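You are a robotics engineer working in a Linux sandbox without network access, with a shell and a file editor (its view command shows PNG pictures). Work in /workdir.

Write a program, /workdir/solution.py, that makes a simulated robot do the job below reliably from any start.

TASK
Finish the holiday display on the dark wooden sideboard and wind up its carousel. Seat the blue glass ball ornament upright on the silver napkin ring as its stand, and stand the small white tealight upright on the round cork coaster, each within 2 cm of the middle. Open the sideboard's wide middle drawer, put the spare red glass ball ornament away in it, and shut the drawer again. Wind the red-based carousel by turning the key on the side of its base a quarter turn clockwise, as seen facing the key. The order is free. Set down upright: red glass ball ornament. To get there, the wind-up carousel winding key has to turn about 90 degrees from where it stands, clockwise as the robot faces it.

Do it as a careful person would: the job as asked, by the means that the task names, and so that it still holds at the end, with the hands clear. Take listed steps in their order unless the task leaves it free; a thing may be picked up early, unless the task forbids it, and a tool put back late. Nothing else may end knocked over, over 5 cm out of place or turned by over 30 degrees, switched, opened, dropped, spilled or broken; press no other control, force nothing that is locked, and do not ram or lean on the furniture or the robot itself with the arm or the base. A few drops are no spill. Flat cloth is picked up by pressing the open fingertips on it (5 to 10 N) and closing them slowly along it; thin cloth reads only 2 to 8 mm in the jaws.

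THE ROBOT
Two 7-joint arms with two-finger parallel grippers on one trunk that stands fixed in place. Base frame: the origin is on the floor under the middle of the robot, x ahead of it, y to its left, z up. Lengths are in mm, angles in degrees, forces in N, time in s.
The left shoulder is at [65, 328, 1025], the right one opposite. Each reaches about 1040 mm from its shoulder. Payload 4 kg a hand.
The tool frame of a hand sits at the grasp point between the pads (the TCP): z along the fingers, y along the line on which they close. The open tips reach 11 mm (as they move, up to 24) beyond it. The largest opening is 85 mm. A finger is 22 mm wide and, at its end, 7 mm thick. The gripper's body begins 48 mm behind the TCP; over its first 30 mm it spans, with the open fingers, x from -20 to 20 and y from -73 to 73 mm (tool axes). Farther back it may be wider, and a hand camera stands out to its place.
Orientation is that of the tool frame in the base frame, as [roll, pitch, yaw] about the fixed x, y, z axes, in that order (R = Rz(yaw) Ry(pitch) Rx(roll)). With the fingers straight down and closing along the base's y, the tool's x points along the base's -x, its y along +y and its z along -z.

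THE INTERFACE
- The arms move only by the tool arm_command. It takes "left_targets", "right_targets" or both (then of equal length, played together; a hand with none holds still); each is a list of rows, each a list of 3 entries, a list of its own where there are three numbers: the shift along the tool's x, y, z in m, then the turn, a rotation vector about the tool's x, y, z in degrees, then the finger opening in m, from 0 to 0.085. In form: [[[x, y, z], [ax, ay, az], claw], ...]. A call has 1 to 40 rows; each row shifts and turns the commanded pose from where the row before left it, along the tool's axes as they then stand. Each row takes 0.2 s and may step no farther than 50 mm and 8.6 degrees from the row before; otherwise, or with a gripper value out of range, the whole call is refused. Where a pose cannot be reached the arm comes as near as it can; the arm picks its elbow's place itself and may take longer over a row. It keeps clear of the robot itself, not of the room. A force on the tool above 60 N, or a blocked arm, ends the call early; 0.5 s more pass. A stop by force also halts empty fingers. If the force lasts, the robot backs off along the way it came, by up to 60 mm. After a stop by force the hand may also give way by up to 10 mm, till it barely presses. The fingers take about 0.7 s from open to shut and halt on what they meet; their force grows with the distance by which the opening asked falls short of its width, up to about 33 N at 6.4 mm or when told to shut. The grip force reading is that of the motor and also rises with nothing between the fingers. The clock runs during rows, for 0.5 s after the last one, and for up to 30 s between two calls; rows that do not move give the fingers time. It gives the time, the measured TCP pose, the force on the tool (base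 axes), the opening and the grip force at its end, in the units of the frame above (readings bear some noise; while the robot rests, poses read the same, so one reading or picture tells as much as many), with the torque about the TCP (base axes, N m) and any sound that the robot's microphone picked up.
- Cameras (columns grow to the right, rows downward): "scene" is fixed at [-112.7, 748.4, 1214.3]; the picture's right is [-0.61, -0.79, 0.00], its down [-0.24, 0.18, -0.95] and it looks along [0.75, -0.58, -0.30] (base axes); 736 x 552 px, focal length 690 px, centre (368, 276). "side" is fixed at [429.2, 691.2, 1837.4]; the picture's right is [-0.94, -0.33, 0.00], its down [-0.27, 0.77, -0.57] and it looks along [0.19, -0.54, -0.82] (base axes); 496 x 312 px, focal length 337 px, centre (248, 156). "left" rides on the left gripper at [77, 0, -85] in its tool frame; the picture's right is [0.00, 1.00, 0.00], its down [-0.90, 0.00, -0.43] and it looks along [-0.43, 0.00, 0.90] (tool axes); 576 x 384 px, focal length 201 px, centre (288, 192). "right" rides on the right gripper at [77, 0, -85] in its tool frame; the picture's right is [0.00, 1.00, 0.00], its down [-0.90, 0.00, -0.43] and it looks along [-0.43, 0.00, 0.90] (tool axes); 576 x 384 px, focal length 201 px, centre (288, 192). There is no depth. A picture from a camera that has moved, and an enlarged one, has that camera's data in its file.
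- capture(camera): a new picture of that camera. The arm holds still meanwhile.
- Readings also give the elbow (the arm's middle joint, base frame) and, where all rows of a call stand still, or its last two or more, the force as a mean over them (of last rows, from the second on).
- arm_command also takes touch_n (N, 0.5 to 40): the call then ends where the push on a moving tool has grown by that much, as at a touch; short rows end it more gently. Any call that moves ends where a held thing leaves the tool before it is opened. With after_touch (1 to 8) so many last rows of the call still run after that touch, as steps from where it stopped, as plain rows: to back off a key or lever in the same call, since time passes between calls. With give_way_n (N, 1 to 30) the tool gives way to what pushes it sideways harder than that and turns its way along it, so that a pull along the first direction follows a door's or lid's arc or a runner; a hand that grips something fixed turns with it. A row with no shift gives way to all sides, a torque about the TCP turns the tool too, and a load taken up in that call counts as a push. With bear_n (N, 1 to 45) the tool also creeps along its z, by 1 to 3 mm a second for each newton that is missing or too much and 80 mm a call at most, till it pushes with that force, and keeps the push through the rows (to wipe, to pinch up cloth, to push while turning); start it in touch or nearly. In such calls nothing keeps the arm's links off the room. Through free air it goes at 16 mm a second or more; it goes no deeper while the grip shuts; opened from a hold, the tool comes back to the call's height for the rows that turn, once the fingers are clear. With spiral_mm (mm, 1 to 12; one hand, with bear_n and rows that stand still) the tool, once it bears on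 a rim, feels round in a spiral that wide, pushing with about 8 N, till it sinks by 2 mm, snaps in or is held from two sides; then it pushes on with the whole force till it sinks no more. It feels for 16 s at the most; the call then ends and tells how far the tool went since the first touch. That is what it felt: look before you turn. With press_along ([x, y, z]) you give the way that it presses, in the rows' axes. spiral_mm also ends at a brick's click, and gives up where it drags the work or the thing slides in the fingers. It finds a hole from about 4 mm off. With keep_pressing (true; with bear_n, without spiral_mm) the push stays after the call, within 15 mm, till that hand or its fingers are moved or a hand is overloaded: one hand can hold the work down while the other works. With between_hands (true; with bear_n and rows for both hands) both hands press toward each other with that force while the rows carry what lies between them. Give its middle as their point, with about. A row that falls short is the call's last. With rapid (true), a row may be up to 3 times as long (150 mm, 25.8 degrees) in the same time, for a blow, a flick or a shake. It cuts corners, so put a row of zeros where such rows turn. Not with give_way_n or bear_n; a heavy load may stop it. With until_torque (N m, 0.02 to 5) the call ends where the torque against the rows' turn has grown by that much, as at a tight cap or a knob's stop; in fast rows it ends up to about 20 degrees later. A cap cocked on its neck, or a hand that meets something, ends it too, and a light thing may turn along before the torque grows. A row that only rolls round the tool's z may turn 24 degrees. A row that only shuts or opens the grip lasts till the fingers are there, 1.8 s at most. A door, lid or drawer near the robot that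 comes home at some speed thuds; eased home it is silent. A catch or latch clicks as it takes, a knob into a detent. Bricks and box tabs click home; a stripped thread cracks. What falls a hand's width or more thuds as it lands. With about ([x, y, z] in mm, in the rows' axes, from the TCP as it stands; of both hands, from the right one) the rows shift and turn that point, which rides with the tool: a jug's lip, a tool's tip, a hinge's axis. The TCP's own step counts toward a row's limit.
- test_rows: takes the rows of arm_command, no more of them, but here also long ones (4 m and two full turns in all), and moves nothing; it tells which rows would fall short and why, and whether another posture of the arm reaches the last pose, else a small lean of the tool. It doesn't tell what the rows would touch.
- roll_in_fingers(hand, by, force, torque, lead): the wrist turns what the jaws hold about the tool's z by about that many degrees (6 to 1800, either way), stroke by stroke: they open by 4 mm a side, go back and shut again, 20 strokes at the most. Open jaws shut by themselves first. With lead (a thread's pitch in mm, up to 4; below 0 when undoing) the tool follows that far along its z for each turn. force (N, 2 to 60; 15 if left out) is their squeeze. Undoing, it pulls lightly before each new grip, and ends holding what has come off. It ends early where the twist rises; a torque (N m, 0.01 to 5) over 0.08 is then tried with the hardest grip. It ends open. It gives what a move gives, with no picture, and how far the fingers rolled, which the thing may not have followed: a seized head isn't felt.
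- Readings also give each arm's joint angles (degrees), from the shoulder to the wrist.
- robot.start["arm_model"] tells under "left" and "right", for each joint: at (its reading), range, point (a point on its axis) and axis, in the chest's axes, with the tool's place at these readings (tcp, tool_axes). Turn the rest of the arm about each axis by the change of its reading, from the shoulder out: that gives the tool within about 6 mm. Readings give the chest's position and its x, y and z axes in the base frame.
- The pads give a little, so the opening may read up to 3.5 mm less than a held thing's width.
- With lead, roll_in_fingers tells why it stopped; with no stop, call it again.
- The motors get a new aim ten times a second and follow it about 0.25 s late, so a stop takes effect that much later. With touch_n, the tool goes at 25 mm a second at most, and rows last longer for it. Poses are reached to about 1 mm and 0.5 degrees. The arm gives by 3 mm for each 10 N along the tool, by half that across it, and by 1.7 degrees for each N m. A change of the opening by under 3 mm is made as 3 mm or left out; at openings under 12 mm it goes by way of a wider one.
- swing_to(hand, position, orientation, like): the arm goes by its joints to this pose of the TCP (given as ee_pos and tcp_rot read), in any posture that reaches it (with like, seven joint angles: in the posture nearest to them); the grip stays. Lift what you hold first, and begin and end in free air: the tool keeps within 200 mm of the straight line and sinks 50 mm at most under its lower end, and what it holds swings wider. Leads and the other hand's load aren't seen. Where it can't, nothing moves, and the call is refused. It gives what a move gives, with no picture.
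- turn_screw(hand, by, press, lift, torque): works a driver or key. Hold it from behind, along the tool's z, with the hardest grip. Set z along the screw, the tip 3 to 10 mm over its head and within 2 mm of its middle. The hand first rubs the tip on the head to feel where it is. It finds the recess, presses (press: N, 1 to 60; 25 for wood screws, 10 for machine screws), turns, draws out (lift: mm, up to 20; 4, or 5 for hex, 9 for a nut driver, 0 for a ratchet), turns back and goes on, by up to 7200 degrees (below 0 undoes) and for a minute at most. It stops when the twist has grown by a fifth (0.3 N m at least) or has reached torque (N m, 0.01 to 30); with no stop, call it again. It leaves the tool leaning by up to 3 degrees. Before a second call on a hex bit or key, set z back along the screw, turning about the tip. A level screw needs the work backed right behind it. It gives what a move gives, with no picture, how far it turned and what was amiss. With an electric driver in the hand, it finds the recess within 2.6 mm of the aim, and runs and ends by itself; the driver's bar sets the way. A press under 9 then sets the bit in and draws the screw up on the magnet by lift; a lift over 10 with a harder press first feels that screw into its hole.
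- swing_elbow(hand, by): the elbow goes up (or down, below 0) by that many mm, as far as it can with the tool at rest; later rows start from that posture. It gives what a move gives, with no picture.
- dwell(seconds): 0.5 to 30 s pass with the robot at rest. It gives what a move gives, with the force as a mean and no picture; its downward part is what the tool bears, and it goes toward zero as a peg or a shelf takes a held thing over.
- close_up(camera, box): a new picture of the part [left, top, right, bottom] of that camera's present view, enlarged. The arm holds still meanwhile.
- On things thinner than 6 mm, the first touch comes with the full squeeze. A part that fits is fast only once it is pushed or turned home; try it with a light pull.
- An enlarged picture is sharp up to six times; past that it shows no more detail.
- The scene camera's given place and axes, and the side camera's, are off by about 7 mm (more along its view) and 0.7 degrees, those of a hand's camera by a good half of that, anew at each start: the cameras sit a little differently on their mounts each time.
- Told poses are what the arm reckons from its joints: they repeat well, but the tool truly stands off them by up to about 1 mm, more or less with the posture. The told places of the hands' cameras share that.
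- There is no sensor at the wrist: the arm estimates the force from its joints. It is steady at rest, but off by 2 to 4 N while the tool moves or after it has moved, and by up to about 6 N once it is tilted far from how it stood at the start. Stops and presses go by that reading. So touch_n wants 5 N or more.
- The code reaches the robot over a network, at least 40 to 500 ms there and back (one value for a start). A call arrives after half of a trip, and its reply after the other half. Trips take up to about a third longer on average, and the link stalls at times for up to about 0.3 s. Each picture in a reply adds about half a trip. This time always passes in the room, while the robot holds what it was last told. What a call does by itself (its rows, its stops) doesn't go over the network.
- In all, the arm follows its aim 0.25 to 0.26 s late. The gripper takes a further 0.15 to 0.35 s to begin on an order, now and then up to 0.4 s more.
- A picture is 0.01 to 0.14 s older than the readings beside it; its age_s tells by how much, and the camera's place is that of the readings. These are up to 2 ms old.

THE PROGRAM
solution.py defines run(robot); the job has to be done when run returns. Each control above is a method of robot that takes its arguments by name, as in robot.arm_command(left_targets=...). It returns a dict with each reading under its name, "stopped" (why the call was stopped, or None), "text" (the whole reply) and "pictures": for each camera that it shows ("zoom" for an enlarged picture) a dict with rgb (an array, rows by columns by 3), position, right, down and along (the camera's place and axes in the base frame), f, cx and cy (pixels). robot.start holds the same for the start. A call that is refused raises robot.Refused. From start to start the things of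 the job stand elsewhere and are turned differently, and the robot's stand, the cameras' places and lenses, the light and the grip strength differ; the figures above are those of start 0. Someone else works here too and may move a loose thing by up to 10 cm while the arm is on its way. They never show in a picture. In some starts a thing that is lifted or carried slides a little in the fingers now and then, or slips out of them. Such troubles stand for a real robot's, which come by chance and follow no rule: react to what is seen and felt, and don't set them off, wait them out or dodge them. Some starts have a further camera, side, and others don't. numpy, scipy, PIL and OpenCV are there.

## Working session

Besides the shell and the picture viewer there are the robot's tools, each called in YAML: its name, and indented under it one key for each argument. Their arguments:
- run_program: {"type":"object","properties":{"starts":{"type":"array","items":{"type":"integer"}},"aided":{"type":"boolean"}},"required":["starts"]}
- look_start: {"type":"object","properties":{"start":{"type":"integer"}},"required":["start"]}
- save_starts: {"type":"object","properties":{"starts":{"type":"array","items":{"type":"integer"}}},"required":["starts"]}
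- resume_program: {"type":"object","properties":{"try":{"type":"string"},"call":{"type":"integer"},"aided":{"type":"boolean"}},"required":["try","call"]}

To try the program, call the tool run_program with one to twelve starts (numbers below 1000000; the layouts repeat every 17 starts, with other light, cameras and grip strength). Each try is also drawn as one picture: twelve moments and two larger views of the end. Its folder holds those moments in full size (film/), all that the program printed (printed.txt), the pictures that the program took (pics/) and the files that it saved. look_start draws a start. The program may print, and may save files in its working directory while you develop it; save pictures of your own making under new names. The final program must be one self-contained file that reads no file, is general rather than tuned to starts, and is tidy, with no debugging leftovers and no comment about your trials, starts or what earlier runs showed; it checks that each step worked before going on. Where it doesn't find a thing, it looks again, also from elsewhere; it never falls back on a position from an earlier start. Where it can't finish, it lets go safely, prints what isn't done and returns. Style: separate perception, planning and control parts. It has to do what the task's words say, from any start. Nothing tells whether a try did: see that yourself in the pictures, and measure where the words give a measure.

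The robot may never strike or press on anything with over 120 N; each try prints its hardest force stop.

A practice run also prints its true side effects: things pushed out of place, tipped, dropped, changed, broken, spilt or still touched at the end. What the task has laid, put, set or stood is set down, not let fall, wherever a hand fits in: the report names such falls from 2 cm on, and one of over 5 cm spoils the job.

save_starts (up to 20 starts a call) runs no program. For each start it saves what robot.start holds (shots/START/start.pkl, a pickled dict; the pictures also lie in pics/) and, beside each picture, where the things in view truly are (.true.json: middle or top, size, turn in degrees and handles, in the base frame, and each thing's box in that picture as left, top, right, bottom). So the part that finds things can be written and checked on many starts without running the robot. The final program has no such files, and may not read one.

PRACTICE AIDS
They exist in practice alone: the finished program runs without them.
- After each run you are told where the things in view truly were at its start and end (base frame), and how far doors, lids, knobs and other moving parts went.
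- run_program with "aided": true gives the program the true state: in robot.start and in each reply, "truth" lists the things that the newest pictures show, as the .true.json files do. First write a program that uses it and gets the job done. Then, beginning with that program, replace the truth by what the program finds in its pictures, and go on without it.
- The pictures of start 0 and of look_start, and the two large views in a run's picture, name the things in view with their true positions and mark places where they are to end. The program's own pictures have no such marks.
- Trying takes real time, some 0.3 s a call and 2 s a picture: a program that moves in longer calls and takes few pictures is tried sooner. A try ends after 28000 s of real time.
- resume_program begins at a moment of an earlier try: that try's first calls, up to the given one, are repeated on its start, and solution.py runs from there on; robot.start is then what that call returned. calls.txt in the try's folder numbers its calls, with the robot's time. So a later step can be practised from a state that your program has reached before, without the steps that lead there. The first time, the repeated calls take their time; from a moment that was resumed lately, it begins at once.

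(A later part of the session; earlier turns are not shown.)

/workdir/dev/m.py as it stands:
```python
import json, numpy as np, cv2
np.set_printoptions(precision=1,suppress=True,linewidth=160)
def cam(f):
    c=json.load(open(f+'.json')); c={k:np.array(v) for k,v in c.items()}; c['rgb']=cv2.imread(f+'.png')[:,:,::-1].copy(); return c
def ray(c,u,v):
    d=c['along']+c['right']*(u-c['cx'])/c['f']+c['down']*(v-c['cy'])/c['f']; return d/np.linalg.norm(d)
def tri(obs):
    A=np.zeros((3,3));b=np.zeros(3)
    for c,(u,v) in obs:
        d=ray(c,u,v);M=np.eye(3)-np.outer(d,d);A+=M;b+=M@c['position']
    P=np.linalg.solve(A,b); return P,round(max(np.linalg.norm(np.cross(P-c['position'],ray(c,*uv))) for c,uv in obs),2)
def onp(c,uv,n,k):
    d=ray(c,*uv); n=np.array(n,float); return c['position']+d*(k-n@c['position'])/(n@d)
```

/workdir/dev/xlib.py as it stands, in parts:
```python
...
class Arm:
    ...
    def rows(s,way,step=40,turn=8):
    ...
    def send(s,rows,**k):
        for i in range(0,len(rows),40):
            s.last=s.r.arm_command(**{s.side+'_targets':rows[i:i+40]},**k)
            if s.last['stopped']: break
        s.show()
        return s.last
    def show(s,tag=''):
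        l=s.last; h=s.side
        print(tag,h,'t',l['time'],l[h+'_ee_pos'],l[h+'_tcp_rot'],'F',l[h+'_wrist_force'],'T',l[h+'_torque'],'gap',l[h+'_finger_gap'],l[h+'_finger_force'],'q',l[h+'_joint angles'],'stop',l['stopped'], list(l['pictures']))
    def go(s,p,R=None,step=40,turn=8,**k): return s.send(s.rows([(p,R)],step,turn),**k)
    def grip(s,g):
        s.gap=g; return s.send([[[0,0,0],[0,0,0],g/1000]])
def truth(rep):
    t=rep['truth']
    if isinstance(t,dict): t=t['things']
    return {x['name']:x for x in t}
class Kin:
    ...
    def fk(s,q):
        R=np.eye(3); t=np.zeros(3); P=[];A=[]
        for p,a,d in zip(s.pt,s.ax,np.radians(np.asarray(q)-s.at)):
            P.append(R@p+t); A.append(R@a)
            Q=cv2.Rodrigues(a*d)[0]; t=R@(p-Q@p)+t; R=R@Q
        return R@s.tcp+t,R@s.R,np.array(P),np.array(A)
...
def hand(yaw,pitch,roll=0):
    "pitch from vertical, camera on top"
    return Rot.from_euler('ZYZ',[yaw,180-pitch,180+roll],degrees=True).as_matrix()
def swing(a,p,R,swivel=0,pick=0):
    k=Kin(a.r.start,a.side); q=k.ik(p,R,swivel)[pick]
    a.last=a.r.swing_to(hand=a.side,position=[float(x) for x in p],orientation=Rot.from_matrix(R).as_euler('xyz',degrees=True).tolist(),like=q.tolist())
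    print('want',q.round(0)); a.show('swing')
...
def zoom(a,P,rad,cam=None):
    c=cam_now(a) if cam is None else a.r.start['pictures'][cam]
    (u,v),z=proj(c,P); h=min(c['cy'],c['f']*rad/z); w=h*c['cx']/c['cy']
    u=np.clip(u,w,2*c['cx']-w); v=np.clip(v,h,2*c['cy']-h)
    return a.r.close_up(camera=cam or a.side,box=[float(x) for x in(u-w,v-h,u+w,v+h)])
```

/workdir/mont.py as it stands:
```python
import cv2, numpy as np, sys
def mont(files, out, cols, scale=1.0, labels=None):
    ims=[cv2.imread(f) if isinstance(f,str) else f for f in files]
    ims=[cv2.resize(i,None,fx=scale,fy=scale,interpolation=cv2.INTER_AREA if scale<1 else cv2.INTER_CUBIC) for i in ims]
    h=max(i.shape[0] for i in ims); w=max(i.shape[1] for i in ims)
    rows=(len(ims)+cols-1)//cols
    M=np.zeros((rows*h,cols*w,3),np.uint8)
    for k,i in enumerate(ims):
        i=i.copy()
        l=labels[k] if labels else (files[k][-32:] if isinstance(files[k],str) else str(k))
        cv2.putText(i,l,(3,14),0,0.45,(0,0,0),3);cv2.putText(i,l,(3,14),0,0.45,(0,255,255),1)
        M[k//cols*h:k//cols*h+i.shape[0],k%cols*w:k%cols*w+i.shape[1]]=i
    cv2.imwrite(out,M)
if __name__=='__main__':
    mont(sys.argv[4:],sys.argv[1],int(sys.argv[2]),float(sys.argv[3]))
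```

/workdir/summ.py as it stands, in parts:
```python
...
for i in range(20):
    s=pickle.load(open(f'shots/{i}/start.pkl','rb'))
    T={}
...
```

```bash
cd /workdir; cat > dev/iktest.py <<'E'
import sys,re; sys.path.insert(0,'dev')
from xlib import *
from m import *
s=pickle.load(open('shots/0/start.pkl','rb'))
K={h:Kin(s,h) for h in('left','right')}
def track(k,q,p1,R1,w=np.ones(7)):
    q=np.array(q,float); p0,R0=k.fk(q)[:2]; rv=Rot.from_matrix(R0.T@R1).as_rotvec(); n=30
    for i in range(1,n+1):
        p=p0+(p1-p0)*i/n; R=R0@Rot.from_rotvec(rv*i/n).as_matrix()
        for it in range(3):
            a,B,P,A=k.fk(q); e=np.r_[(p-a)/1000,Rot.from_matrix(R@B.T).as_rotvec()]
            J=np.vstack([np.cross(A,a-P).T/1000,A.T])*w
            q+=np.degrees(w*(J.T@np.linalg.solve(J@J.T+1e-5*np.eye(6),e)))
    return q
for run in('002','003'):
  last={h:s[h+'_joint angles'] for h in K}
  for l in open(f'runs/{run}_start0/printed.txt'):
    m=re.match(r'(swing)? (left|right) t \S+ (\[.*?\]) (\[.*?\]).* q (\[.*?\])',l)
    if not m: continue
    h=m[2]; q=np.array(eval(m[5]))
    if not m[1] and np.abs(q-last[h]).max()>2 and not(run=='002' and h=='left'):
        print(h,q,track(K[h],last[h],np.array(eval(m[3])),Rot.from_euler('xyz',eval(m[4]),degrees=True).as_matrix())-q, K[h].fk(q)[2][3])
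    last[h]=q
D='runs/003_start0/pics/'
z=cam(D+'007_right'); print('wall',[onp(z,uv,[0,0,1],0) for uv in[(367,110),(366,200),(360,210),(335,112)]])
z=cam('shots/15/pics/000_left'); print('platform',[onp(z,uv,[0,0,1],740) for uv in[(228,64),(20,64)]])
z=cam(D+'017_left'); z2=cam('shots/0/pics/000_scene');
for x in(1100,1130,1160,1190): print('sill',onp(z,(300,22),[1,0,0],x),onp(z2,(200,178),[1,0,0],x))
E
python3 dev/iktest.py
```

```text
right [ 40.7  25.1  -2.9 130.6 123.7  48.4  23.4] [ 4.4 -0.1  5.6  0.2  0.9 -2.1 -1.8] [ 198.4 -217.8 1406. ]
right [ 45.1  65.1   9.3 122.1 139.2  89.7 -11.2] [-4.8 -0.2 -6.2 -0.1  1.6  3.8  4.4] [ 333.5  -63.1 1201.1]
right [ 27.5  66.2 -13.  121.9 147.1 102.8 -84. ] [-2.6  0.8 -3.4 -0.2  1.5  1.8  2.9] [ 403.4 -157.4 1196. ]
left [ 8.8 37.5  2.  54.3  2.9 58.5 -8.2] [ 0.  -0.   0.1 -0.  -0.1 -0.  -0. ] [ 314.2  296.2 1358.3]
left [-26.9  37.   -8.8  57.7 -11.   48.6  26. ] [-0.   0.  -0.   0.1  0.1 -0.1 -0.1] [ 282.8  449.2 1361.3]
left [ 14.3  23.4   8.9  85.9  -3.8  71.  -56.9] [-0.2  0.  -0.2 -0.   0.2 -0.  -0.1] [ 224.3  293.9 1410.5]
left [  1.9  23.9 -10.2  85.2   4.6  71.1  24.8] [-0.1 -0.  -0.1  0.1 -0.1 -0.  -0. ] [ 229.6  329.9 1409.8]
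left [-31.6  74.6 -27.5 129.   11.  -83.   32.1] [ 3.9 -1.9  4.9  0.2 -0.2 -1.1 -5.6] [ 401.8  547.3 1139.2]
left [  -5.3   84.7  -44.3  112.6  -38.8 -113.3   26.1] [-3.3  3.8 -5.5 -0.2  5.2 -4.1  6. ] [ 476.1  375.7 1067.9]
left [ -30.    89.2   12.5   91.5   64.8 -101.7   -4.5] [ 2.2  0.4  3.   0.2 -2.5 -2.7 -1.5] [ 421.6  545.2 1029.1]
right [ 72.6  44.6  62.4 115.8  35.6 -15.  -76.2] [  4.5   7.7  11.6   0.   19.9  -8.1 -25.1] [ 157.8  -46.7 1320.5]
right [ 78.8  75.1  65.4  72.9  11.4  49.9 -97. ] [-0.3 -0.4 -0.8 -0.1  1.   0.1 -0.7] [ 148.1   68.8 1127.4]
right [ 89.5 106.4  71.5 122.9 -31.1 -37.8 -80.8] [  4.5  16.8  14.4  -0.   27.2   8.1 -39.2] [ 73.1  72.1 900.2]
wall [array([1217.7, -722.4,    0. ]), array([ 631.6, -695.4,    0. ]), array([ 569.2, -655.6,    0. ]), array([1204.7, -513.5,    0. ])]
platform [array([160.4, 471.5, 740. ]), array([160.5,  61.6, 740. ])]
sill [1100.   531.6  988.7] [1100.   208.6  999.9]
sill [1130.   530.   967.3] [1130.   195.3  994.6]
sill [1160.   528.4  946. ] [1160.   181.9  989.3]
sill [1190.   526.8  924.6] [1190.   168.6  984. ]
```

```bash
cd /workdir; python3 - <<'E'
s=open('dev/xlib.py').read()
s=s.replace("'stop',l['stopped'], list(l['pictures']))","'stop',l['stopped'], {k:v for k,v in l.items() if not k.startswith(('left_','right_','chest','time','text','truth','pictures','stopped')) and 'joints allow' not in k})")
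s=s.replace("'T',l[h+'_torque'],","").replace("'q',l[h+'_joint angles']","'q',[round(x) for x in l[h+'_joint angles']]")
open('dev/xlib.py','w').write(s)
E
cat > dev/x3.py <<'E'
def run(robot):
    L=Arm(robot,'left'); R=Arm(robot,'right')
    H=hand(0,50); g=50; piv=np.array([706,-120,892.]); r=12.3
    corner=H@np.array([-11,g/2,20.5])
    def K(u,w): return piv+[0,-u,w]-corner
    R.grip(g)
    swing(R,[560,-200,1150],hand(0,30))
    swing(R,K(12,60),H)
    R.go(K(12,15),H,step=10)
    zoom(R,piv,50)
    for ths in ([5,10,15],[20,25,30,35],[40,45,50,55],[60,65,70,75],[80,85,90]):
        way=[]
        for th in ths:
            ph=np.radians(np.interp(th,[15,80],[0,90])); t=np.radians(th)
            way.append((K(16*np.cos(t)+r*np.sin(ph)-np.interp(th,[0,15],[4,0]),-16*np.sin(t)+r*np.cos(ph)-np.interp(th,[80,90],[0,3])),H))
        R.send(R.rows(way,step=2.5))
        print(th,truth(zoom(R,piv,50))['wind-up carousel winding key']['now'])
    R.send(R.rows([(K(25,-17),H),(K(25,60),H)],step=10))
    swing(R,[400,-400,1250],hand(0,30))
    # drawer
    swing(L,[560,300,1100],hand(0,40))
    L.grip(35)
    H=hand(-35,70,-90); bar=np.array([685,375,754.]); p=bar-H[:,2]*14
    print('camera side',H[:,0])
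    swing(L,p-H[:,2]*70+[-30,0,150],H)
    swing(L,p-H[:,2]*60,H)
    zoom(L,bar,50)
    L.go(p,H,step=10,touch_n=8)
    L.grip(0)
    zoom(L,bar,50)
    for d in(10,50,100,150,220): L.go(p-[d,0,0],H,step=8)
    L.grip(35)
    L.go(p-[220,0,0]-H[:,2]*30,H,step=10)
    L.go(p-[220,0,-200]-H[:,2]*30,H,step=30)
    swing(L,[560,375,1050],hand(0,30))
    robot.capture(camera='left'); robot.capture(camera='scene')
    swing(L,[560,300,1050],hand(0,30))
    robot.capture(camera='left')
    # red
    L.grip(76)
    H=hand(-20,45); c=np.array([845,207,886.])
    swing(L,c-H[:,2]*80,H); zoom(L,c,50)
    L.go(c,H,step=10,touch_n=8); zoom(L,c,50)
    for g in(63,59,56): L.grip(g)
    zoom(L,c,50)
    L.go(c+[0,0,40],H,step=10); zoom(L,c+[0,0,20],60,'scene')
    H=hand(-80,45); d=np.array([590,330,926.])
    L.go(d,H,step=20,turn=5)
    L.go(d-[0,0,170],H,step=10,touch_n=8)
    robot.capture(camera='left')
    L.go(d-[0,0,230],H,step=1.6,touch_n=5)
    L.grip(76)
    print(truth(robot.capture(camera='left')).get('red glass ornament'))
    L.go(d,H,step=20)
    print(truth(robot.capture(camera='left')).get('red glass ornament'))
E
cat dev/xlib.py dev/x3.py > solution.py
```

```text
(no output)
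```

run_program:
  starts: [0]
  aided: true

```text
start 0: the program ran to its end; ended at 123 s after 57 calls; force stops 0; side effects: napkin k3 was pushed out of place; picture: runs/004_start0/film.png
truly, at the start (base frame, mm): lowboy middle drawer middle [852.0, 375.0, 749.0], slid to 0.0 (shut 0.0, open 320.0); blue glass ornament middle [841.0, 90.0, 892.0], turned 180.0 degrees; sterling napkin ring middle [765.0, 81.0, 874.0], turned 177.0 degrees; tealight middle [771.0, 328.0, 868.0], turned 111.0 degrees; coaster middle [731.0, 190.0, 863.0], turned 180.0 degrees; red glass ornament middle [845.0, 207.0, 892.0], turned 175.0 degrees; wind-up carousel winding key middle [718.0, -133.0, 892.0], turned to 0.1 degrees (shut 0.0, open 360.0)
truly, at the end (base frame, mm): lowboy middle drawer middle [634.0, 375.0, 749.0], slid to 217.5 (shut 0.0, open 320.0); blue glass ornament middle [841.0, 90.0, 892.0], turned 180.0 degrees; sterling napkin ring middle [765.0, 81.0, 874.0], turned 177.0 degrees; tealight middle [771.0, 328.0, 868.0], turned 111.0 degrees; coaster middle [731.0, 190.0, 863.0], turned 180.0 degrees; red glass ornament middle [587.0, 328.0, 756.0], turned 115.0 degrees; lowboy middle drawer compartment top [701.0, 375.0, 723.0], turned -90.0 degrees; wind-up carousel winding key middle [718.0, -119.0, 879.0], turned to 92.9 degrees (shut 0.0, open 360.0); napkin middle [700.0, 374.0, 725.0], its own corners [[607.0, 483.0, 724.0], [606.0, 477.0, 725.0], [614.0, 478.0, 726.0], [617.0, 480.0, 727.0]], 26% lying open; village fir tree middle [766.0, 514.0, 905.0], turned 180.0 degrees; village fir tree middle [777.0, 614.0, 895.0], turned 180.0 degrees; village fir tree middle [871.0, 560.0, 915.0], turned 180.0 degrees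; village inn middle [989.0, 376.0, 927.0], turned -86.0 degrees; village school middle [991.0, 201.0, 916.0], turned -95.0 degrees; village fir tree middle [871.0, 660.0, 895.0], turned 180.0 degrees
truly, parts that move: lowboy middle drawer slides from 0 (shut) to 320 (open) mm: 0 at the start, 0 to 217.5 on the way, 217.5 at the end; wind-up carousel winding key turns from 0 (shut) to 360 (open) degrees: 0.1 at the start, 0.1 to 92.9 on the way, 92.9 at the end; wind-up carousel platform turns from 0 (shut) to 360 (open) degrees: -0 at the start, -0 to 255.3 on the way, 255.3 at the end; lowboy upper right drawer slides from 0 (shut) to 320 (open) mm: 0 at the start, 0 to 0 on the way, 0 at the end; lowboy lower right drawer slides from 0 (shut) to 320 (open) mm: 0 at the start, 0 to 0 on the way, 0 at the end
99, -76, -99] stop None {}
want [ -7.   8.   0. 105.  -6.  37.  11.]
swing left t 88.2 [560.2, 374.8, 1050.1] [179.9, -30.1, 0.1] F [0.3, 1.2, -0.8] gap 35.6 0.0 q [-10, 8, -3, 105, -6, 37, 11] stop None {}
want [  5.   8.   0. 105.   4.  37.  -8.]
swing left t 90.3 [559.6, 299.7, 1050.5] [-179.7, -29.7, -0.1] F [1.0, 1.3, 0.8] gap 35.6 0.0 q [2, 8, -4, 105, 6, 38, -9] stop None {}
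 left t 92.0 [559.3, 299.8, 1050.3] [179.9, -30.1, 0.1] F [1.3, 0.7, -0.7] gap 75.6 0.0 q [1, 8, -4, 105, 5, 37, -8] stop None {}
want [  3.  40.   0.  86. -49.  16.  60.]
swing left t 96.2 [792.4, 226.5, 942.3] [-179.8, -45.0, -20.1] F [1.4, 0.8, 0.4] gap 75.6 0.1 q [3, 40, 0, 86, -49, 16, 60] stop None {}
 left t 100.2 [843.9, 206.7, 886.1] [-179.8, -45.0, -20.1] F [1.7, 1.8, 0.5] gap 75.6 0.1 q [5, 51, 0, 75, -48, 15, 58] stop None {}
 left t 101.4 [844.1, 206.9, 886.3] [179.7, -44.9, -19.8] F [0.2, 1.3, 1.0] gap 63.6 0.1 q [5, 51, 0, 75, -48, 15, 58] stop None {}
 left t 102.5 [844.1, 206.9, 886.2] [179.7, -44.9, -19.8] F [0.2, 1.3, 1.0] gap 59.6 0.1 q [5, 51, 0, 75, -48, 15, 58] stop None {}
 left t 103.8 [844.0, 206.9, 886.4] [179.7, -44.9, -19.8] F [0.1, 1.3, 1.2] gap 59.2 10.3 q [5, 51, 0, 75, -48, 15, 58] stop None {}
 left t 105.3 [845.1, 206.7, 926.5] [-179.7, -45.1, -20.3] F [1.1, 1.4, 0.6] gap 59.2 10.6 q [8, 48, 6, 74, -46, 20, 53] stop None {}
 left t 109.1 [589.0, 329.9, 925.9] [-179.9, -45.0, -80.0] F [0.6, 0.2, -0.2] gap 59.2 10.7 q [-37, 45, -23, 84, -31, 65, 116] stop None {}
 left t 116.5 [590.7, 329.4, 754.4] [179.2, -45.2, -79.4] F [2.0, 1.5, 2.1] gap 59.2 11.4 q [-36, 63, -22, 86, -31, 50, 127] stop None {}
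 left t 118.5 [590.6, 329.3, 749.6] [179.5, -45.3, -79.6] F [-0.2, -0.2, 2.8] gap 59.2 11.2 q [-37, 64, -23, 86, -31, 50, 128] stop stopped in row 6 (left hand): the force on the tool changed by as much as was asked; the commanded pose now lies on the row's line, as far along as the tool got {}
 left t 119.8 [590.8, 329.2, 749.4] [179.4, -45.3, -79.6] F [1.8, 0.6, 0.4] gap 76.0 0.0 q [-36, 64, -23, 86, -31, 50, 128] stop None {}
{'name': 'red glass ornament', 'centre': [587.0, 328.0, 756.0], 'size': [60.0, 60.0, 65.0], 'yaw': 115.0, 'tilt': 5, 'foot_top_z': [720.0, 792.0]}
 left t 122.3 [589.3, 329.4, 925.5] [180.0, -44.8, -80.0] F [0.9, 1.0, 0.0] gap 76.0 0.0 q [-38, 45, -24, 84, -30, 65, 115] stop None {}
{'name': 'red glass ornament', 'centre': [587.0, 328.0, 756.0], 'size': [60.0, 60.0, 65.0], 'yaw': 115.0, 'tilt': 5, 'foot_top_z': [721.0, 792.0]}
```

```bash
cd /workdir; d=$(ls -d runs/* | tail -1); echo $d; head -n -10 $d/printed.txt | cut -c1-400; python3 mont.py tmp/a.png 4 0.7 $(ls $d/pics/*.png | tail -n +5)
```

```text
runs/004_start0
 right t 1.2 [362.2, -103.1, 1187.7] [180.0, 0.1, 179.9] F [-0.1, 0.3, 0.1] gap 50.4 0.1 q [35, 10, -3, 70, 0, 100, 143] stop None {}
want [ 21.   8.   0.  87.  12.  58. -25.]
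swing right t 10.4 [560.1, -199.9, 1150.2] [179.8, -30.1, 0.3] F [-0.3, 1.4, -1.5] gap 50.4 0.1 q [21, 8, 0, 87, 12, 58, -24] stop None {}
want [ 29.  32.   0. 100. -95. -22.  76.]
swing right t 16.5 [697.5, -106.9, 973.8] [-179.9, -50.2, -0.1] F [0.6, 2.3, 0.8] gap 50.4 0.0 q [29, 32, 0, 100, -94, -22, 75] stop None {}
 right t 18.1 [697.1, -106.6, 928.4] [-180.0, -49.5, -0.1] F [0.6, 1.8, -1.0] gap 50.4 0.2 q [30, 36, 1, 102, -80, -21, 60] stop None {}
 right t 19.7 [697.4, -110.8, 921.9] [180.0, -50.2, -0.1] F [0.1, 2.4, 1.2] gap 50.4 0.1 q [29, 37, 1, 103, -74, -22, 53] stop None {}
15 15.9
 right t 21.3 [697.6, -113.5, 915.1] [-180.0, -50.2, 0.4] F [0.1, 2.8, 0.5] gap 50.4 0.3 q [28, 38, 0, 104, -70, -22, 50] stop None {}
35 36.9
 right t 22.9 [697.2, -114.7, 907.9] [179.9, -50.2, 0.0] F [0.5, 1.9, -0.9] gap 50.4 0.1 q [28, 38, -1, 104, -69, -24, 48] stop None {}
55 54.1
 right t 24.7 [697.1, -111.3, 898.5] [-179.7, -49.8, -0.2] F [1.2, 1.0, -0.3] gap 50.4 0.3 q [28, 40, -1, 104, -68, -24, 47] stop None {}
75 78.7
 right t 26.1 [697.9, -106.9, 895.1] [179.6, -49.6, 0.1] F [2.0, 0.9, -1.1] gap 50.4 0.3 q [29, 40, 0, 103, -70, -24, 48] stop None {}
90 92.8
 right t 28.8 [696.8, -120.2, 974.1] [-179.9, -50.4, 0.1] F [-0.5, 1.3, -1.9] gap 50.4 0.1 q [30, 31, 4, 102, -92, -19, 73] stop None {}
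want [-21. -14.   0.  89. -10.  78.  20.]
swing right t 34.5 [399.6, -400.3, 1250.8] [-179.9, -30.1, 0.0] F [-0.8, 0.3, -0.5] gap 50.4 0.0 q [-19, -14, 1, 89, -10, 78, 20] stop None {}
want [  6.   1.   0. 109.   7.  30. -11.]
swing left t 43.4 [559.8, 299.9, 1099.8] [-179.6, -40.0, -0.5] F [1.2, 1.0, -0.2] gap 85.2 0.0 q [26, 0, 20, 110, 7, 30, -9] stop None {}
 left t 44.9 [560.1, 299.5, 1099.8] [-179.6, -40.0, -0.1] F [1.6, 0.8, -0.3] gap 35.6 0.0 q [26, 1, 20, 110, 7, 30, -11] stop None {}
camera side [ 5.73576436e-01  8.19152044e-01 -2.77555756e-16]
want [-41.  43.   0. 118. -96.  67.  69.]
swing left t 50.8 [590.3, 420.3, 933.5] [109.9, -0.2, 54.9] F [0.7, 3.7, -0.1] gap 35.6 0.0 q [-41, 42, 1, 118, -96, 67, 70] stop None {}
want [-37.  66.   0. 109.  74. -68. -96.]
swing left t 60.8 [628.5, 414.6, 779.3] [110.0, -0.1, 55.1] F [0.8, 1.9, 1.6] gap 35.6 0.1 q [-39, 66, -2, 108, 75, -66, -95] stop None {}
 left t 64.2 [667.8, 385.9, 761.1] [110.0, -0.1, 55.0] F [-2.0, 1.1, 1.4] gap 35.6 0.2 q [-34, 69, -4, 104, 70, -64, -96] stop stopped in row 6 (left hand): the force on the tool changed by as much as was asked; the commanded pose now lies on the row's line, as far along as the tool got {}
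 left t 65.6 [668.3, 387.9, 760.4] [109.6, 0.6, 55.3] F [0.9, 3.5, 0.4] gap 9.2 32.5 q [-35, 69, -5, 104, 70, -64, -96] stop None {}
 left t 66.5 [666.6, 387.6, 760.6] [109.8, 0.0, 55.6] F [6.2, 9.4, 0.3] gap 9.6 32.7 q [-35, 69, -5, 104, 70, -64, -95] stop None {}
 left t 68.3 [624.0, 387.5, 760.5] [109.9, -0.2, 55.4] F [4.5, 14.4, 2.8] gap 9.6 33.0 q [-37, 68, -4, 111, 70, -67, -89] stop None {}
 left t 70.3 [574.5, 387.5, 760.8] [110.0, -0.2, 55.5] F [1.5, 18.8, 4.5] gap 9.6 33.0 q [-40, 69, -2, 118, 72, -70, -82] stop None {}
 left t 72.4 [525.5, 387.4, 760.5] [109.8, -0.6, 55.3] F [5.1, 26.1, 9.5] gap 9.6 32.9 q [-44, 70, 1, 125, 74, -74, -75] stop None {}
 left t 74.8 [453.1, 385.6, 760.9] [109.7, -0.6, 55.2] F [5.4, 30.1, 13.4] gap 9.2 33.1 q [-51, 73, 5, 132, 81, -78, -64] stop None {}
 left t 76.0 [449.9, 367.5, 754.6] [110.7, 0.3, 52.7] F [0.3, 1.6, 0.1] gap 35.6 0.1 q [-49, 73, 5, 133, 81, -76, -64] stop None {}
 left t 77.4 [430.6, 398.7, 768.9] [110.3, 0.3, 55.0] F [0.9, 2.4, -0.2] gap 35.6 0.2 q [-54, 71, 8, 133, 86, -78, -66] stop None {}
 left t 79.4 [430.5, 398.7, 969.5] [110.1, -0.1, 55.1] F [1.0, 0.2, 0.0] gap 35.6 0.0 q [-53, 31, 10, 140, 99, -76, -99] stop None {}
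want [ -7.   8.   0. 105.  -6.  37.  11.]
swing left t 88.2 [560.2, 374.8, 1050.1] [179.9, -30.1, 0.1] F [0.3, 1.2, -0.8] gap 35.6 0.0 q [-10, 8, -3, 105, -6, 37, 11] stop None {}
want [  5.   8.   0. 105.   4.  37.  -8.]
swing left t 90.3 [559.6, 299.7, 1050.5] [-179.7, -29.7, -0.1] F [1.0, 1.3, 0.8] gap 35.6 0.0 q [2, 8, -4, 105, 6, 38, -9] stop None {}
 left t 92.0 [559.3, 299.8, 1050.3] [179.9, -30.1, 0.1] F [1.3, 0.7, -0.7] gap 75.6 0.0 q [1, 8, -4, 105, 5, 37, -8] stop None {}
want [  3.  40.   0.  86. -49.  16.  60.]
swing left t 96.2 [792.4, 226.5, 942.3] [-179.8, -45.0, -20.1] F [1.4, 0.8, 0.4] gap 75.6 0.1 q [3, 40, 0, 86, -49, 16, 60] stop None {}
 left t 100.2 [843.9, 206.7, 886.1] [-179.8, -45.0, -20.1] F [1.7, 1.8, 0.5] gap 75.6 0.1 q [5, 51, 0, 75, -48, 15, 58] stop None {}
 left t 101.4 [844.1, 206.9, 886.3] [179.7, -44.9, -19.8] F [0.2, 1.3, 1.0] gap 63.6 0.1 q [5, 51, 0, 75, -48, 15, 58] stop None {}
```

View /workdir/tmp/a.png

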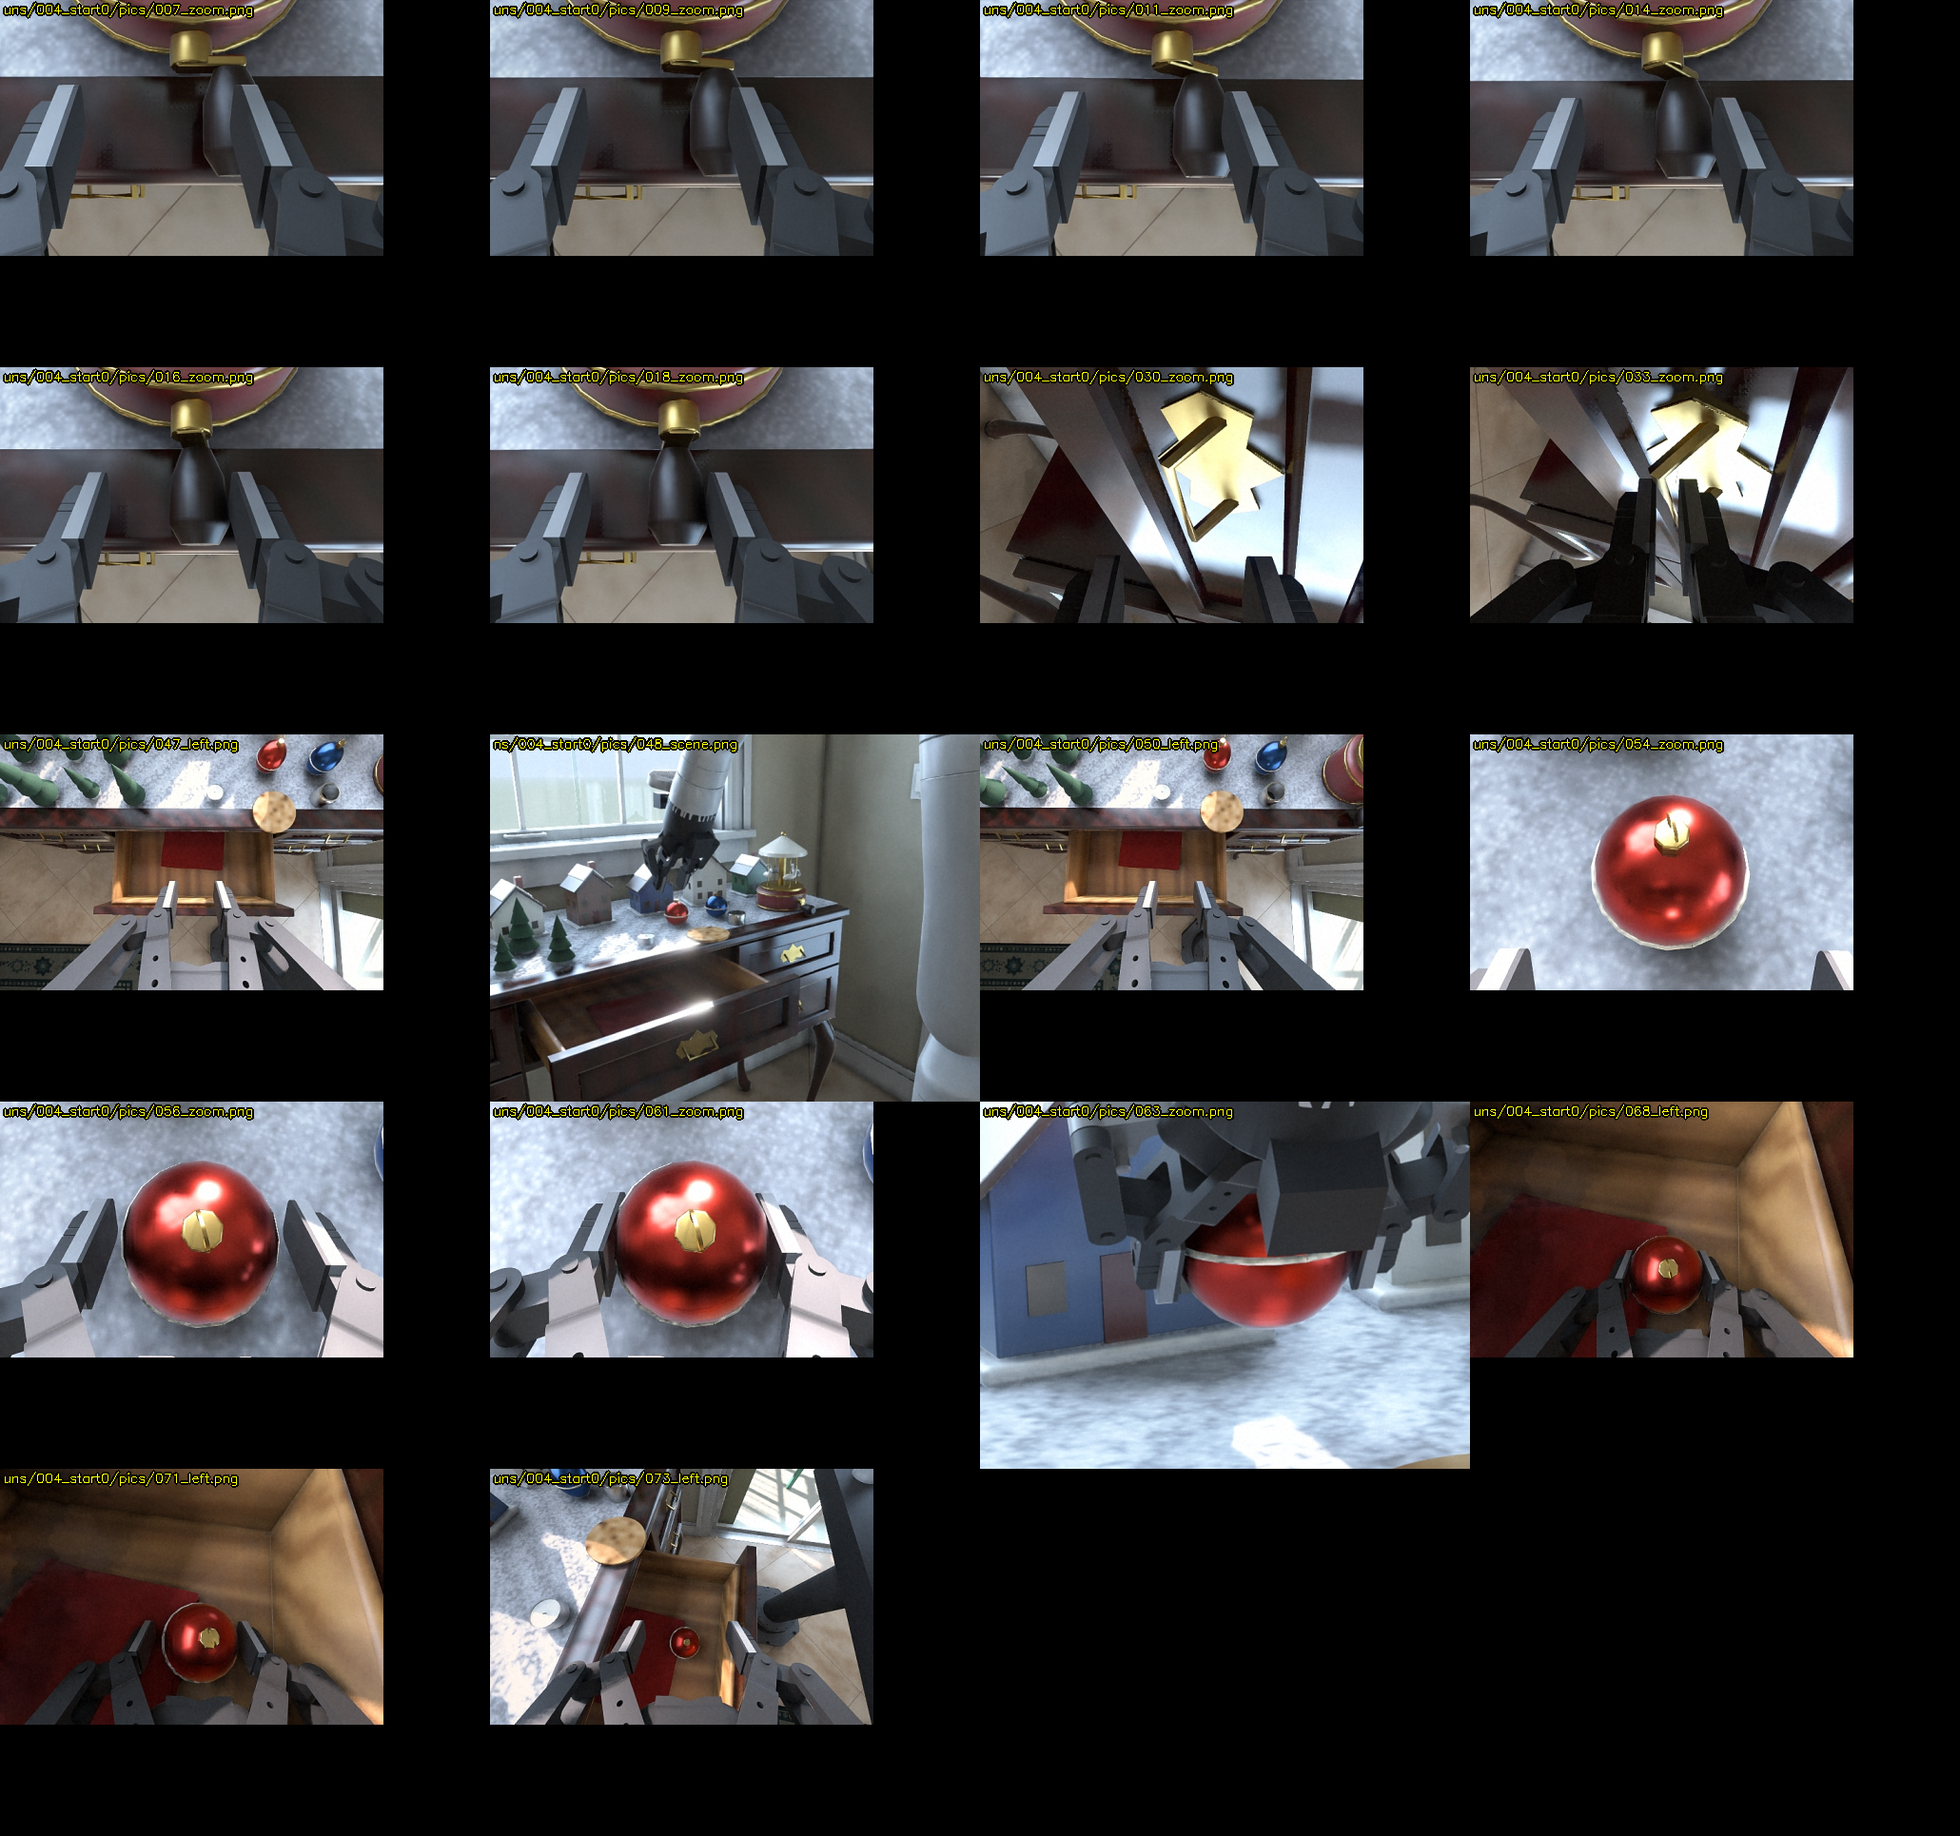

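save_starts:
  starts: [26,43,60,101,102,103,104,105,106,107,108,109,110,112,113,114,115,116,117,118]

```text
shots/26: start.pkl, pics/000_scene.true.json, pics/000_right.true.json, pics/000_left.true.json, pics/000_side.true.json
shots/43: start.pkl, pics/000_scene.true.json, pics/000_right.true.json, pics/000_left.true.json, pics/000_side.true.json
shots/60: start.pkl, pics/000_scene.true.json, pics/000_right.true.json, pics/000_left.true.json, pics/000_side.true.json
shots/101: start.pkl, pics/000_scene.true.json, pics/000_right.true.json, pics/000_left.true.json, pics/000_side.true.json
shots/102: start.pkl, pics/000_scene.true.json, pics/000_right.true.json, pics/000_left.true.json, pics/000_side.true.json
shots/103: start.pkl, pics/000_scene.true.json, pics/000_right.true.json, pics/000_left.true.json, pics/000_side.true.json
shots/104: start.pkl, pics/000_scene.true.json, pics/000_right.true.json, pics/000_left.true.json, pics/000_side.true.json
shots/105: start.pkl, pics/000_scene.true.json, pics/000_right.true.json, pics/000_left.true.json, pics/000_side.true.json
shots/106: start.pkl, pics/000_scene.true.json, pics/000_right.true.json, pics/000_left.true.json, pics/000_side.true.json
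shots/107: start.pkl, pics/000_scene.true.json, pics/000_right.true.json, pics/000_left.true.json, pics/000_side.true.json
shots/108: start.pkl, pics/000_scene.true.json, pics/000_right.true.json, pics/000_left.true.json, pics/000_side.true.json
shots/109: start.pkl, pics/000_scene.true.json, pics/000_right.true.json, pics/000_left.true.json, pics/000_side.true.json
shots/110: start.pkl, pics/000_scene.true.json, pics/000_right.true.json, pics/000_left.true.json, pics/000_side.true.json
shots/112: start.pkl, pics/000_scene.true.json, pics/000_right.true.json, pics/000_left.true.json, pics/000_side.true.json
shots/113: start.pkl, pics/000_scene.true.json, pics/000_right.true.json, pics/000_left.true.json, pics/000_side.true.json
shots/114: start.pkl, pics/000_scene.true.json, pics/000_right.true.json, pics/000_left.true.json, pics/000_side.true.json
shots/115: start.pkl, pics/000_scene.true.json, pics/000_right.true.json, pics/000_left.true.json, pics/000_side.true.json
shots/116: start.pkl, pics/000_scene.true.json, pics/000_right.true.json, pics/000_left.true.json, pics/000_side.true.json
shots/117: start.pkl, pics/000_scene.true.json, pics/000_right.true.json, pics/000_left.true.json, pics/000_side.true.json
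shots/118: start.pkl, pics/000_scene.true.json, pics/000_right.true.json, pics/000_left.true.json, pics/000_side.true.json
```

```bash
cd /workdir; mkdir -p src; cat > src/00_head.py <<'E'
"""Finish the holiday display on the sideboard and wind up its carousel.

The parts below are: what is known of the things, perception, planning, control and the job.
Lengths are in mm, angles in degrees, and places in the base frame unless they are said to be
local. The local frame is the sideboard's: its origin is on the floor under the middle of the
top's front edge, x goes into the sideboard, y to the left and z up.
"""
import itertools
from dataclasses import dataclass, replace

import cv2
import numpy as np
from scipy import ndimage, optimize
from scipy.spatial.transform import Rotation

# ======================================================================================
# Shapes and sizes
# ======================================================================================

UP = np.array([0.0, 0.0, 1.0])

TOP = 860.0                      # height of the sideboard's top
HALF_LENGTH, DEPTH = 650.0, 480.0
MAT_EDGE = 50.0                  # the snow mat begins this far behind the front edge
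FRONT = 15.0                     # the drawer fronts stand this far behind it
PLATE_DEPTH = 21.5
PLATES = np.array([[PLATE_DEPTH, y, z] for y, z in
                   [(0, 763), (436, 763), (-436, 763), (436, 601), (-436, 601)]])
PULL = np.array([0.0, 0.0, 754.0])   # middle of the bar of the shut drawer's pull


def unit(v):
    v = np.asarray(v, float)
    return v / np.linalg.norm(v, axis=-1, keepdims=True)


def turn(axis, degrees):
    return cv2.Rodrigues(np.asarray(axis, float) * np.radians(degrees))[0]


def flat_distance(a, b):
    return np.linalg.norm((np.asarray(a) - np.asarray(b))[..., :2], axis=-1)


def at_height(point, z):
    return np.array([point[0], point[1], z], float)


def span(reach, step):
    n = int(round(reach / step))
    return np.arange(-n, n + 1) * step


def lattice(*axes):
    return np.stack(np.meshgrid(*axes, indexing="ij"), axis=-1).astype(float)


@dataclass
class Sideboard:
    origin: np.ndarray
    yaw: float

    @property
    def axes(self):
        return turn(UP, self.yaw)

    def base(self, local):
        return np.asarray(local, float) @ self.axes.T + self.origin

    def local(self, base):
        return (np.asarray(base, float) - self.origin) @ self.axes


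E
cat > src/10_view.py <<'E'
# ======================================================================================
# Perception
# ======================================================================================

class View:
    """A picture together with the camera that took it."""

    def __init__(self, picture):
        self.rgb = np.ascontiguousarray(picture["rgb"])
        self.position = np.array(picture["position"], float)
        self.axes = np.column_stack([unit(picture[k]) for k in ("right", "down", "along")])
        self.f = float(picture["f"])
        self.centre = np.array([picture["cx"], picture["cy"]], float)
        self.hidden = np.zeros(self.rgb.shape[:2], np.uint8)
        self._slopes = {}

    def project(self, points):
        d = (np.asarray(points, float) - self.position) @ self.axes
        return self.centre + self.f * d[..., :2] / np.maximum(d[..., 2:], 1e-3)

    def rays(self, pixels):
        d = (np.asarray(pixels, float) - self.centre) / self.f
        return unit(d @ self.axes[:, :2].T + self.axes[:, 2])

    def on_level(self, pixels, z):
        d = self.rays(pixels)
        return self.position + d * (z - self.position[2]) / d[..., 2:]

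    def read(self, image, points):
        return sample(image, self.project(points))

    def sees(self, points):
        return self.read(1 - self.hidden.astype(np.float32), points) > 0.99

    def slopes(self, blur):
        """Change of each colour's logarithm per pixel, to the right and downward."""
        if blur not in self._slopes:
            image = np.log(cv2.GaussianBlur(self.rgb.astype(np.float32), (0, 0), blur) + 25)
            self._slopes[blur] = [cv2.Sobel(image, cv2.CV_32F, dx, 1 - dx, scale=blur / 8)
                                  for dx in (1, 0)]
        return self._slopes[blur]

    def colour(self, name):
        """How well each pixel fits a named colour, from 0 to 1."""
        hue, reach, (pale, rich), (dark, bright) = COLOURS[name]
        image = cv2.GaussianBlur(self.rgb.astype(np.float32) / 255, (0, 0), 0.7)
        h, s, v = cv2.split(cv2.cvtColor(image, cv2.COLOR_RGB2HSV))
        off = np.abs((h - hue + 180) % 360 - 180)
        return ramp(off, reach + 4, reach - 2) * ramp(s, pale, rich) * ramp(v, dark, bright)


# hue, its reach, and the ranges over which saturation and brightness come to count
COLOURS = {
    "brass": (50, 12, (0.22, 0.40), (0.15, 0.30)),
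    "red": (357, 14, (0.50, 0.65), (0.10, 0.20)),
    "blue": (213, 16, (0.55, 0.70), (0.08, 0.16)),
    "cork": (32, 12, (0.15, 0.28), (0.35, 0.50)),
    "green": (140, 40, (0.18, 0.30), (0.05, 0.12)),
}


def ramp(x, zero, one):
    return np.clip((x - zero) / (one - zero), 0, 1)


def sample(image, pixels):
    """Values of an image at any array of pixel places; zero outside of it."""
    flat = np.clip(pixels.reshape(-1, 2) - 0.5, -9, 9999).astype(np.float32)
    count = len(flat)
    flat = np.pad(flat, ((0, -count % 1024), (0, 0))).reshape(-1, 1024, 2)
    values = cv2.remap(image, flat, None, cv2.INTER_LINEAR)
    return values.reshape((-1,) + image.shape[2:])[:count].reshape(pixels.shape[:-1] + image.shape[2:])


def find_sideboard(views):
    """Rough pose of the sideboard, from its five brass plates on dark wood, and its score."""
    cell, reach = 8.0, 2000.0
    floor = lattice(span(reach, cell), span(reach, cell), [0.0])[:, :, 0]
    brass = [cv2.GaussianBlur(cv2.dilate(v.colour("brass"), np.ones((5, 5))), (0, 0), v.f / 110)
             for v in views]
    levels = {z: sum(np.sqrt(v.read(b, floor + z * UP)) for v, b in zip(views, brass))
              for z in set(PLATES[:, 2])}

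    def brass_at(origins, offset):
        cells = (origins + offset)[..., 1::-1] / cell + reach / cell + 0.5
        return sample(levels[round(offset[2])], cells)

    origins = lattice(np.arange(200, 1200, cell), span(1000, cell), [0.0]).reshape(-1, 3)
    best = (0.0, None)
    for yaw in span(80, 1.0):
        axes = turn(UP, yaw)
        score = 0
        for plate in PLATES @ axes.T:
            beside = [brass_at(origins, plate + side * axes[:, 1]) for side in (-110, 110)]
            score = score + np.maximum(brass_at(origins, plate) - np.maximum(*beside), 0)
        k = np.argmax(score * (origins @ axes[:, 0] > 350))
        if score[k] > best[0]:
            best = (score[k], Sideboard(origins[k], yaw))
    return best[1], best[0] / len(PLATES)


E
cat > dev/ld.py <<'E'
import glob, json, pickle, sys, time, os
sys.path.insert(0,'/workdir')
exec(''.join(open(f).read() for f in sorted(glob.glob('/workdir/src/*.py'))))
from mont import mont
np.set_printoptions(precision=1,suppress=True,linewidth=170)
def shot(i):
    s=pickle.load(open(f'shots/{i}/start.pkl','rb')); T={}
    for j in (i%17,i):
      for f in glob.glob(f'shots/{j}/pics/*.true.json'):
        for t in json.load(open(f))['things']: T[t['name']]=t
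    return s,T
def true_board(T):
    d=T['lowboy middle drawer']; return Sideboard(at_height(d['handles'][0],0),np.degrees(np.arctan2(-d['axis'][1],-d['axis'][0])))
SHOTS=sorted(int(os.path.basename(d)) for d in glob.glob('shots/*'))
def pic(f):
    f=f.replace('.png','');c=json.load(open(f+'.json')); c['rgb']=cv2.imread(f+'.png')[:,:,::-1].copy(); return c
E
cat > dev/t_board.py <<'E'
from ld import *
for i in SHOTS:
    s,T=shot(i); b0=true_board(T); t=time.time()
    b,sc=find_sideboard([View(p) for k,p in s['pictures'].items() if k!='side'])
    print(i,len(s['pictures']),b0.local(b.origin)[:2],b.yaw-b0.yaw,round(float(sc),2),round(time.time()-t,1),end=' | ')
E
python3 dev/t_board.py
python3 - <<'E'
import sys; sys.path.insert(0,'dev')
from ld import *
ims=[cv2.resize(shot(i)[0]['pictures'][h]['rgb'][205:330,160:416,::-1],None,fx=3,fy=3,interpolation=cv2.INTER_CUBIC) for i,h in[(0,'left'),(9,'right')]]
ims.append(cv2.resize(cv2.imread('runs/003_start0/pics/003_left.png')[205:330,160:416],None,fx=3,fy=3,interpolation=cv2.INTER_CUBIC))
ims.append(cv2.imread('runs/003_start0/pics/013_zoom.png'))
mont(ims,'tmp/a.png',2)
E
```

```text
0 4 [  3. -23.] 0.0 2.39 1.2 | 1 4 [-13.  21.] -1.0 2.26 1.1 | 2 4 [ 9. -3.] 0.0 2.19 1.1 | 3 4 [-5. 25.] 0.0 2.34 1.1 | 4 4 [ -3. -27.] 0.0 1.75 1.2 | 5 4 [ -5. -19.] 0.0 1.95 1.2 | 6 4 [ -3. -21.] 0.0 2.33 1.2 | 7 4 [ 1. 13.] 0.0 2.52 1.1 | 8 4 [ -3. -29.] 0.0 2.14 1.1 | 9 4 [ 4.9 -2.1] 0.0 2.34 1.2 | 10 4 [-5. 25.] -1.0 1.99 1.1 | 11 4 [ 1. 21.] -1.0 2.38 1.2 | 12 4 [  3. -27.] 1.0 2.39 1.2 | 13 4 [ -3. -21.] 1.0 2.11 1.2 | 14 4 [-3. -5.] 0.0 2.21 1.2 | 15 4 [-5. 21.] 0.0 1.98 1.2 | 16 4 [ -5. -19.] 1.0 1.85 1.1 | 17 4 [  3. -23.] 0.0 2.28 1.1 | 18 4 [3. 5.] 0.0 2.29 1.2 | 19 4 [  1. -19.] -1.0 2.23 1.1 | 26 4 [  4.9 -13.4] 1.0 2.01 1.2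 | 43 4 [-6.4 20.5] -1.0 1.97 1.1 | 60 4 [ -0.7 -19.1] 0.0 1.85 1.1 | 101 4 [-5. 21.] -1.0 2.19 1.1 | 102 4 [ -5. -23.] -1.0 2.05 1.1 | 103 4 [-5. 29.] 0.0 2.2 1.1 | 104 4 [ 1. 29.] 0.0 2.0 1.1 | 105 4 [ -5. -23.] 0.0 2.01 1.1 | 106 4 [  5. -27.] 1.0 2.25 1.2 | 107 4 [ 3. 29.] 0.0 2.09 1.1 | 108 4 [ -3. -29.] 1.0 1.76 1.1 | 109 4 [ 1. 21.] 0.0 1.89 1.1 | 110 4 [-11. -21.] -1.0 2.02 1.2 | 112 4 [ -5. -23.] 1.0 2.34 1.2 | 113 4 [-7. 13.] -1.0 2.35 1.2 | 114 4 [-13.  21.] 0.0 2.09 1.2 | 115 4 [-3. -5.] 0.0 2.41 1.1 | 116 4 [  5. -21.] 0.0 1.79 1.1 | 117 4 [ -5. -27.] 0.0 2.44 1.2 | 118 4 [ 3. 21.] 0.0 1.93 1.2 | 
```

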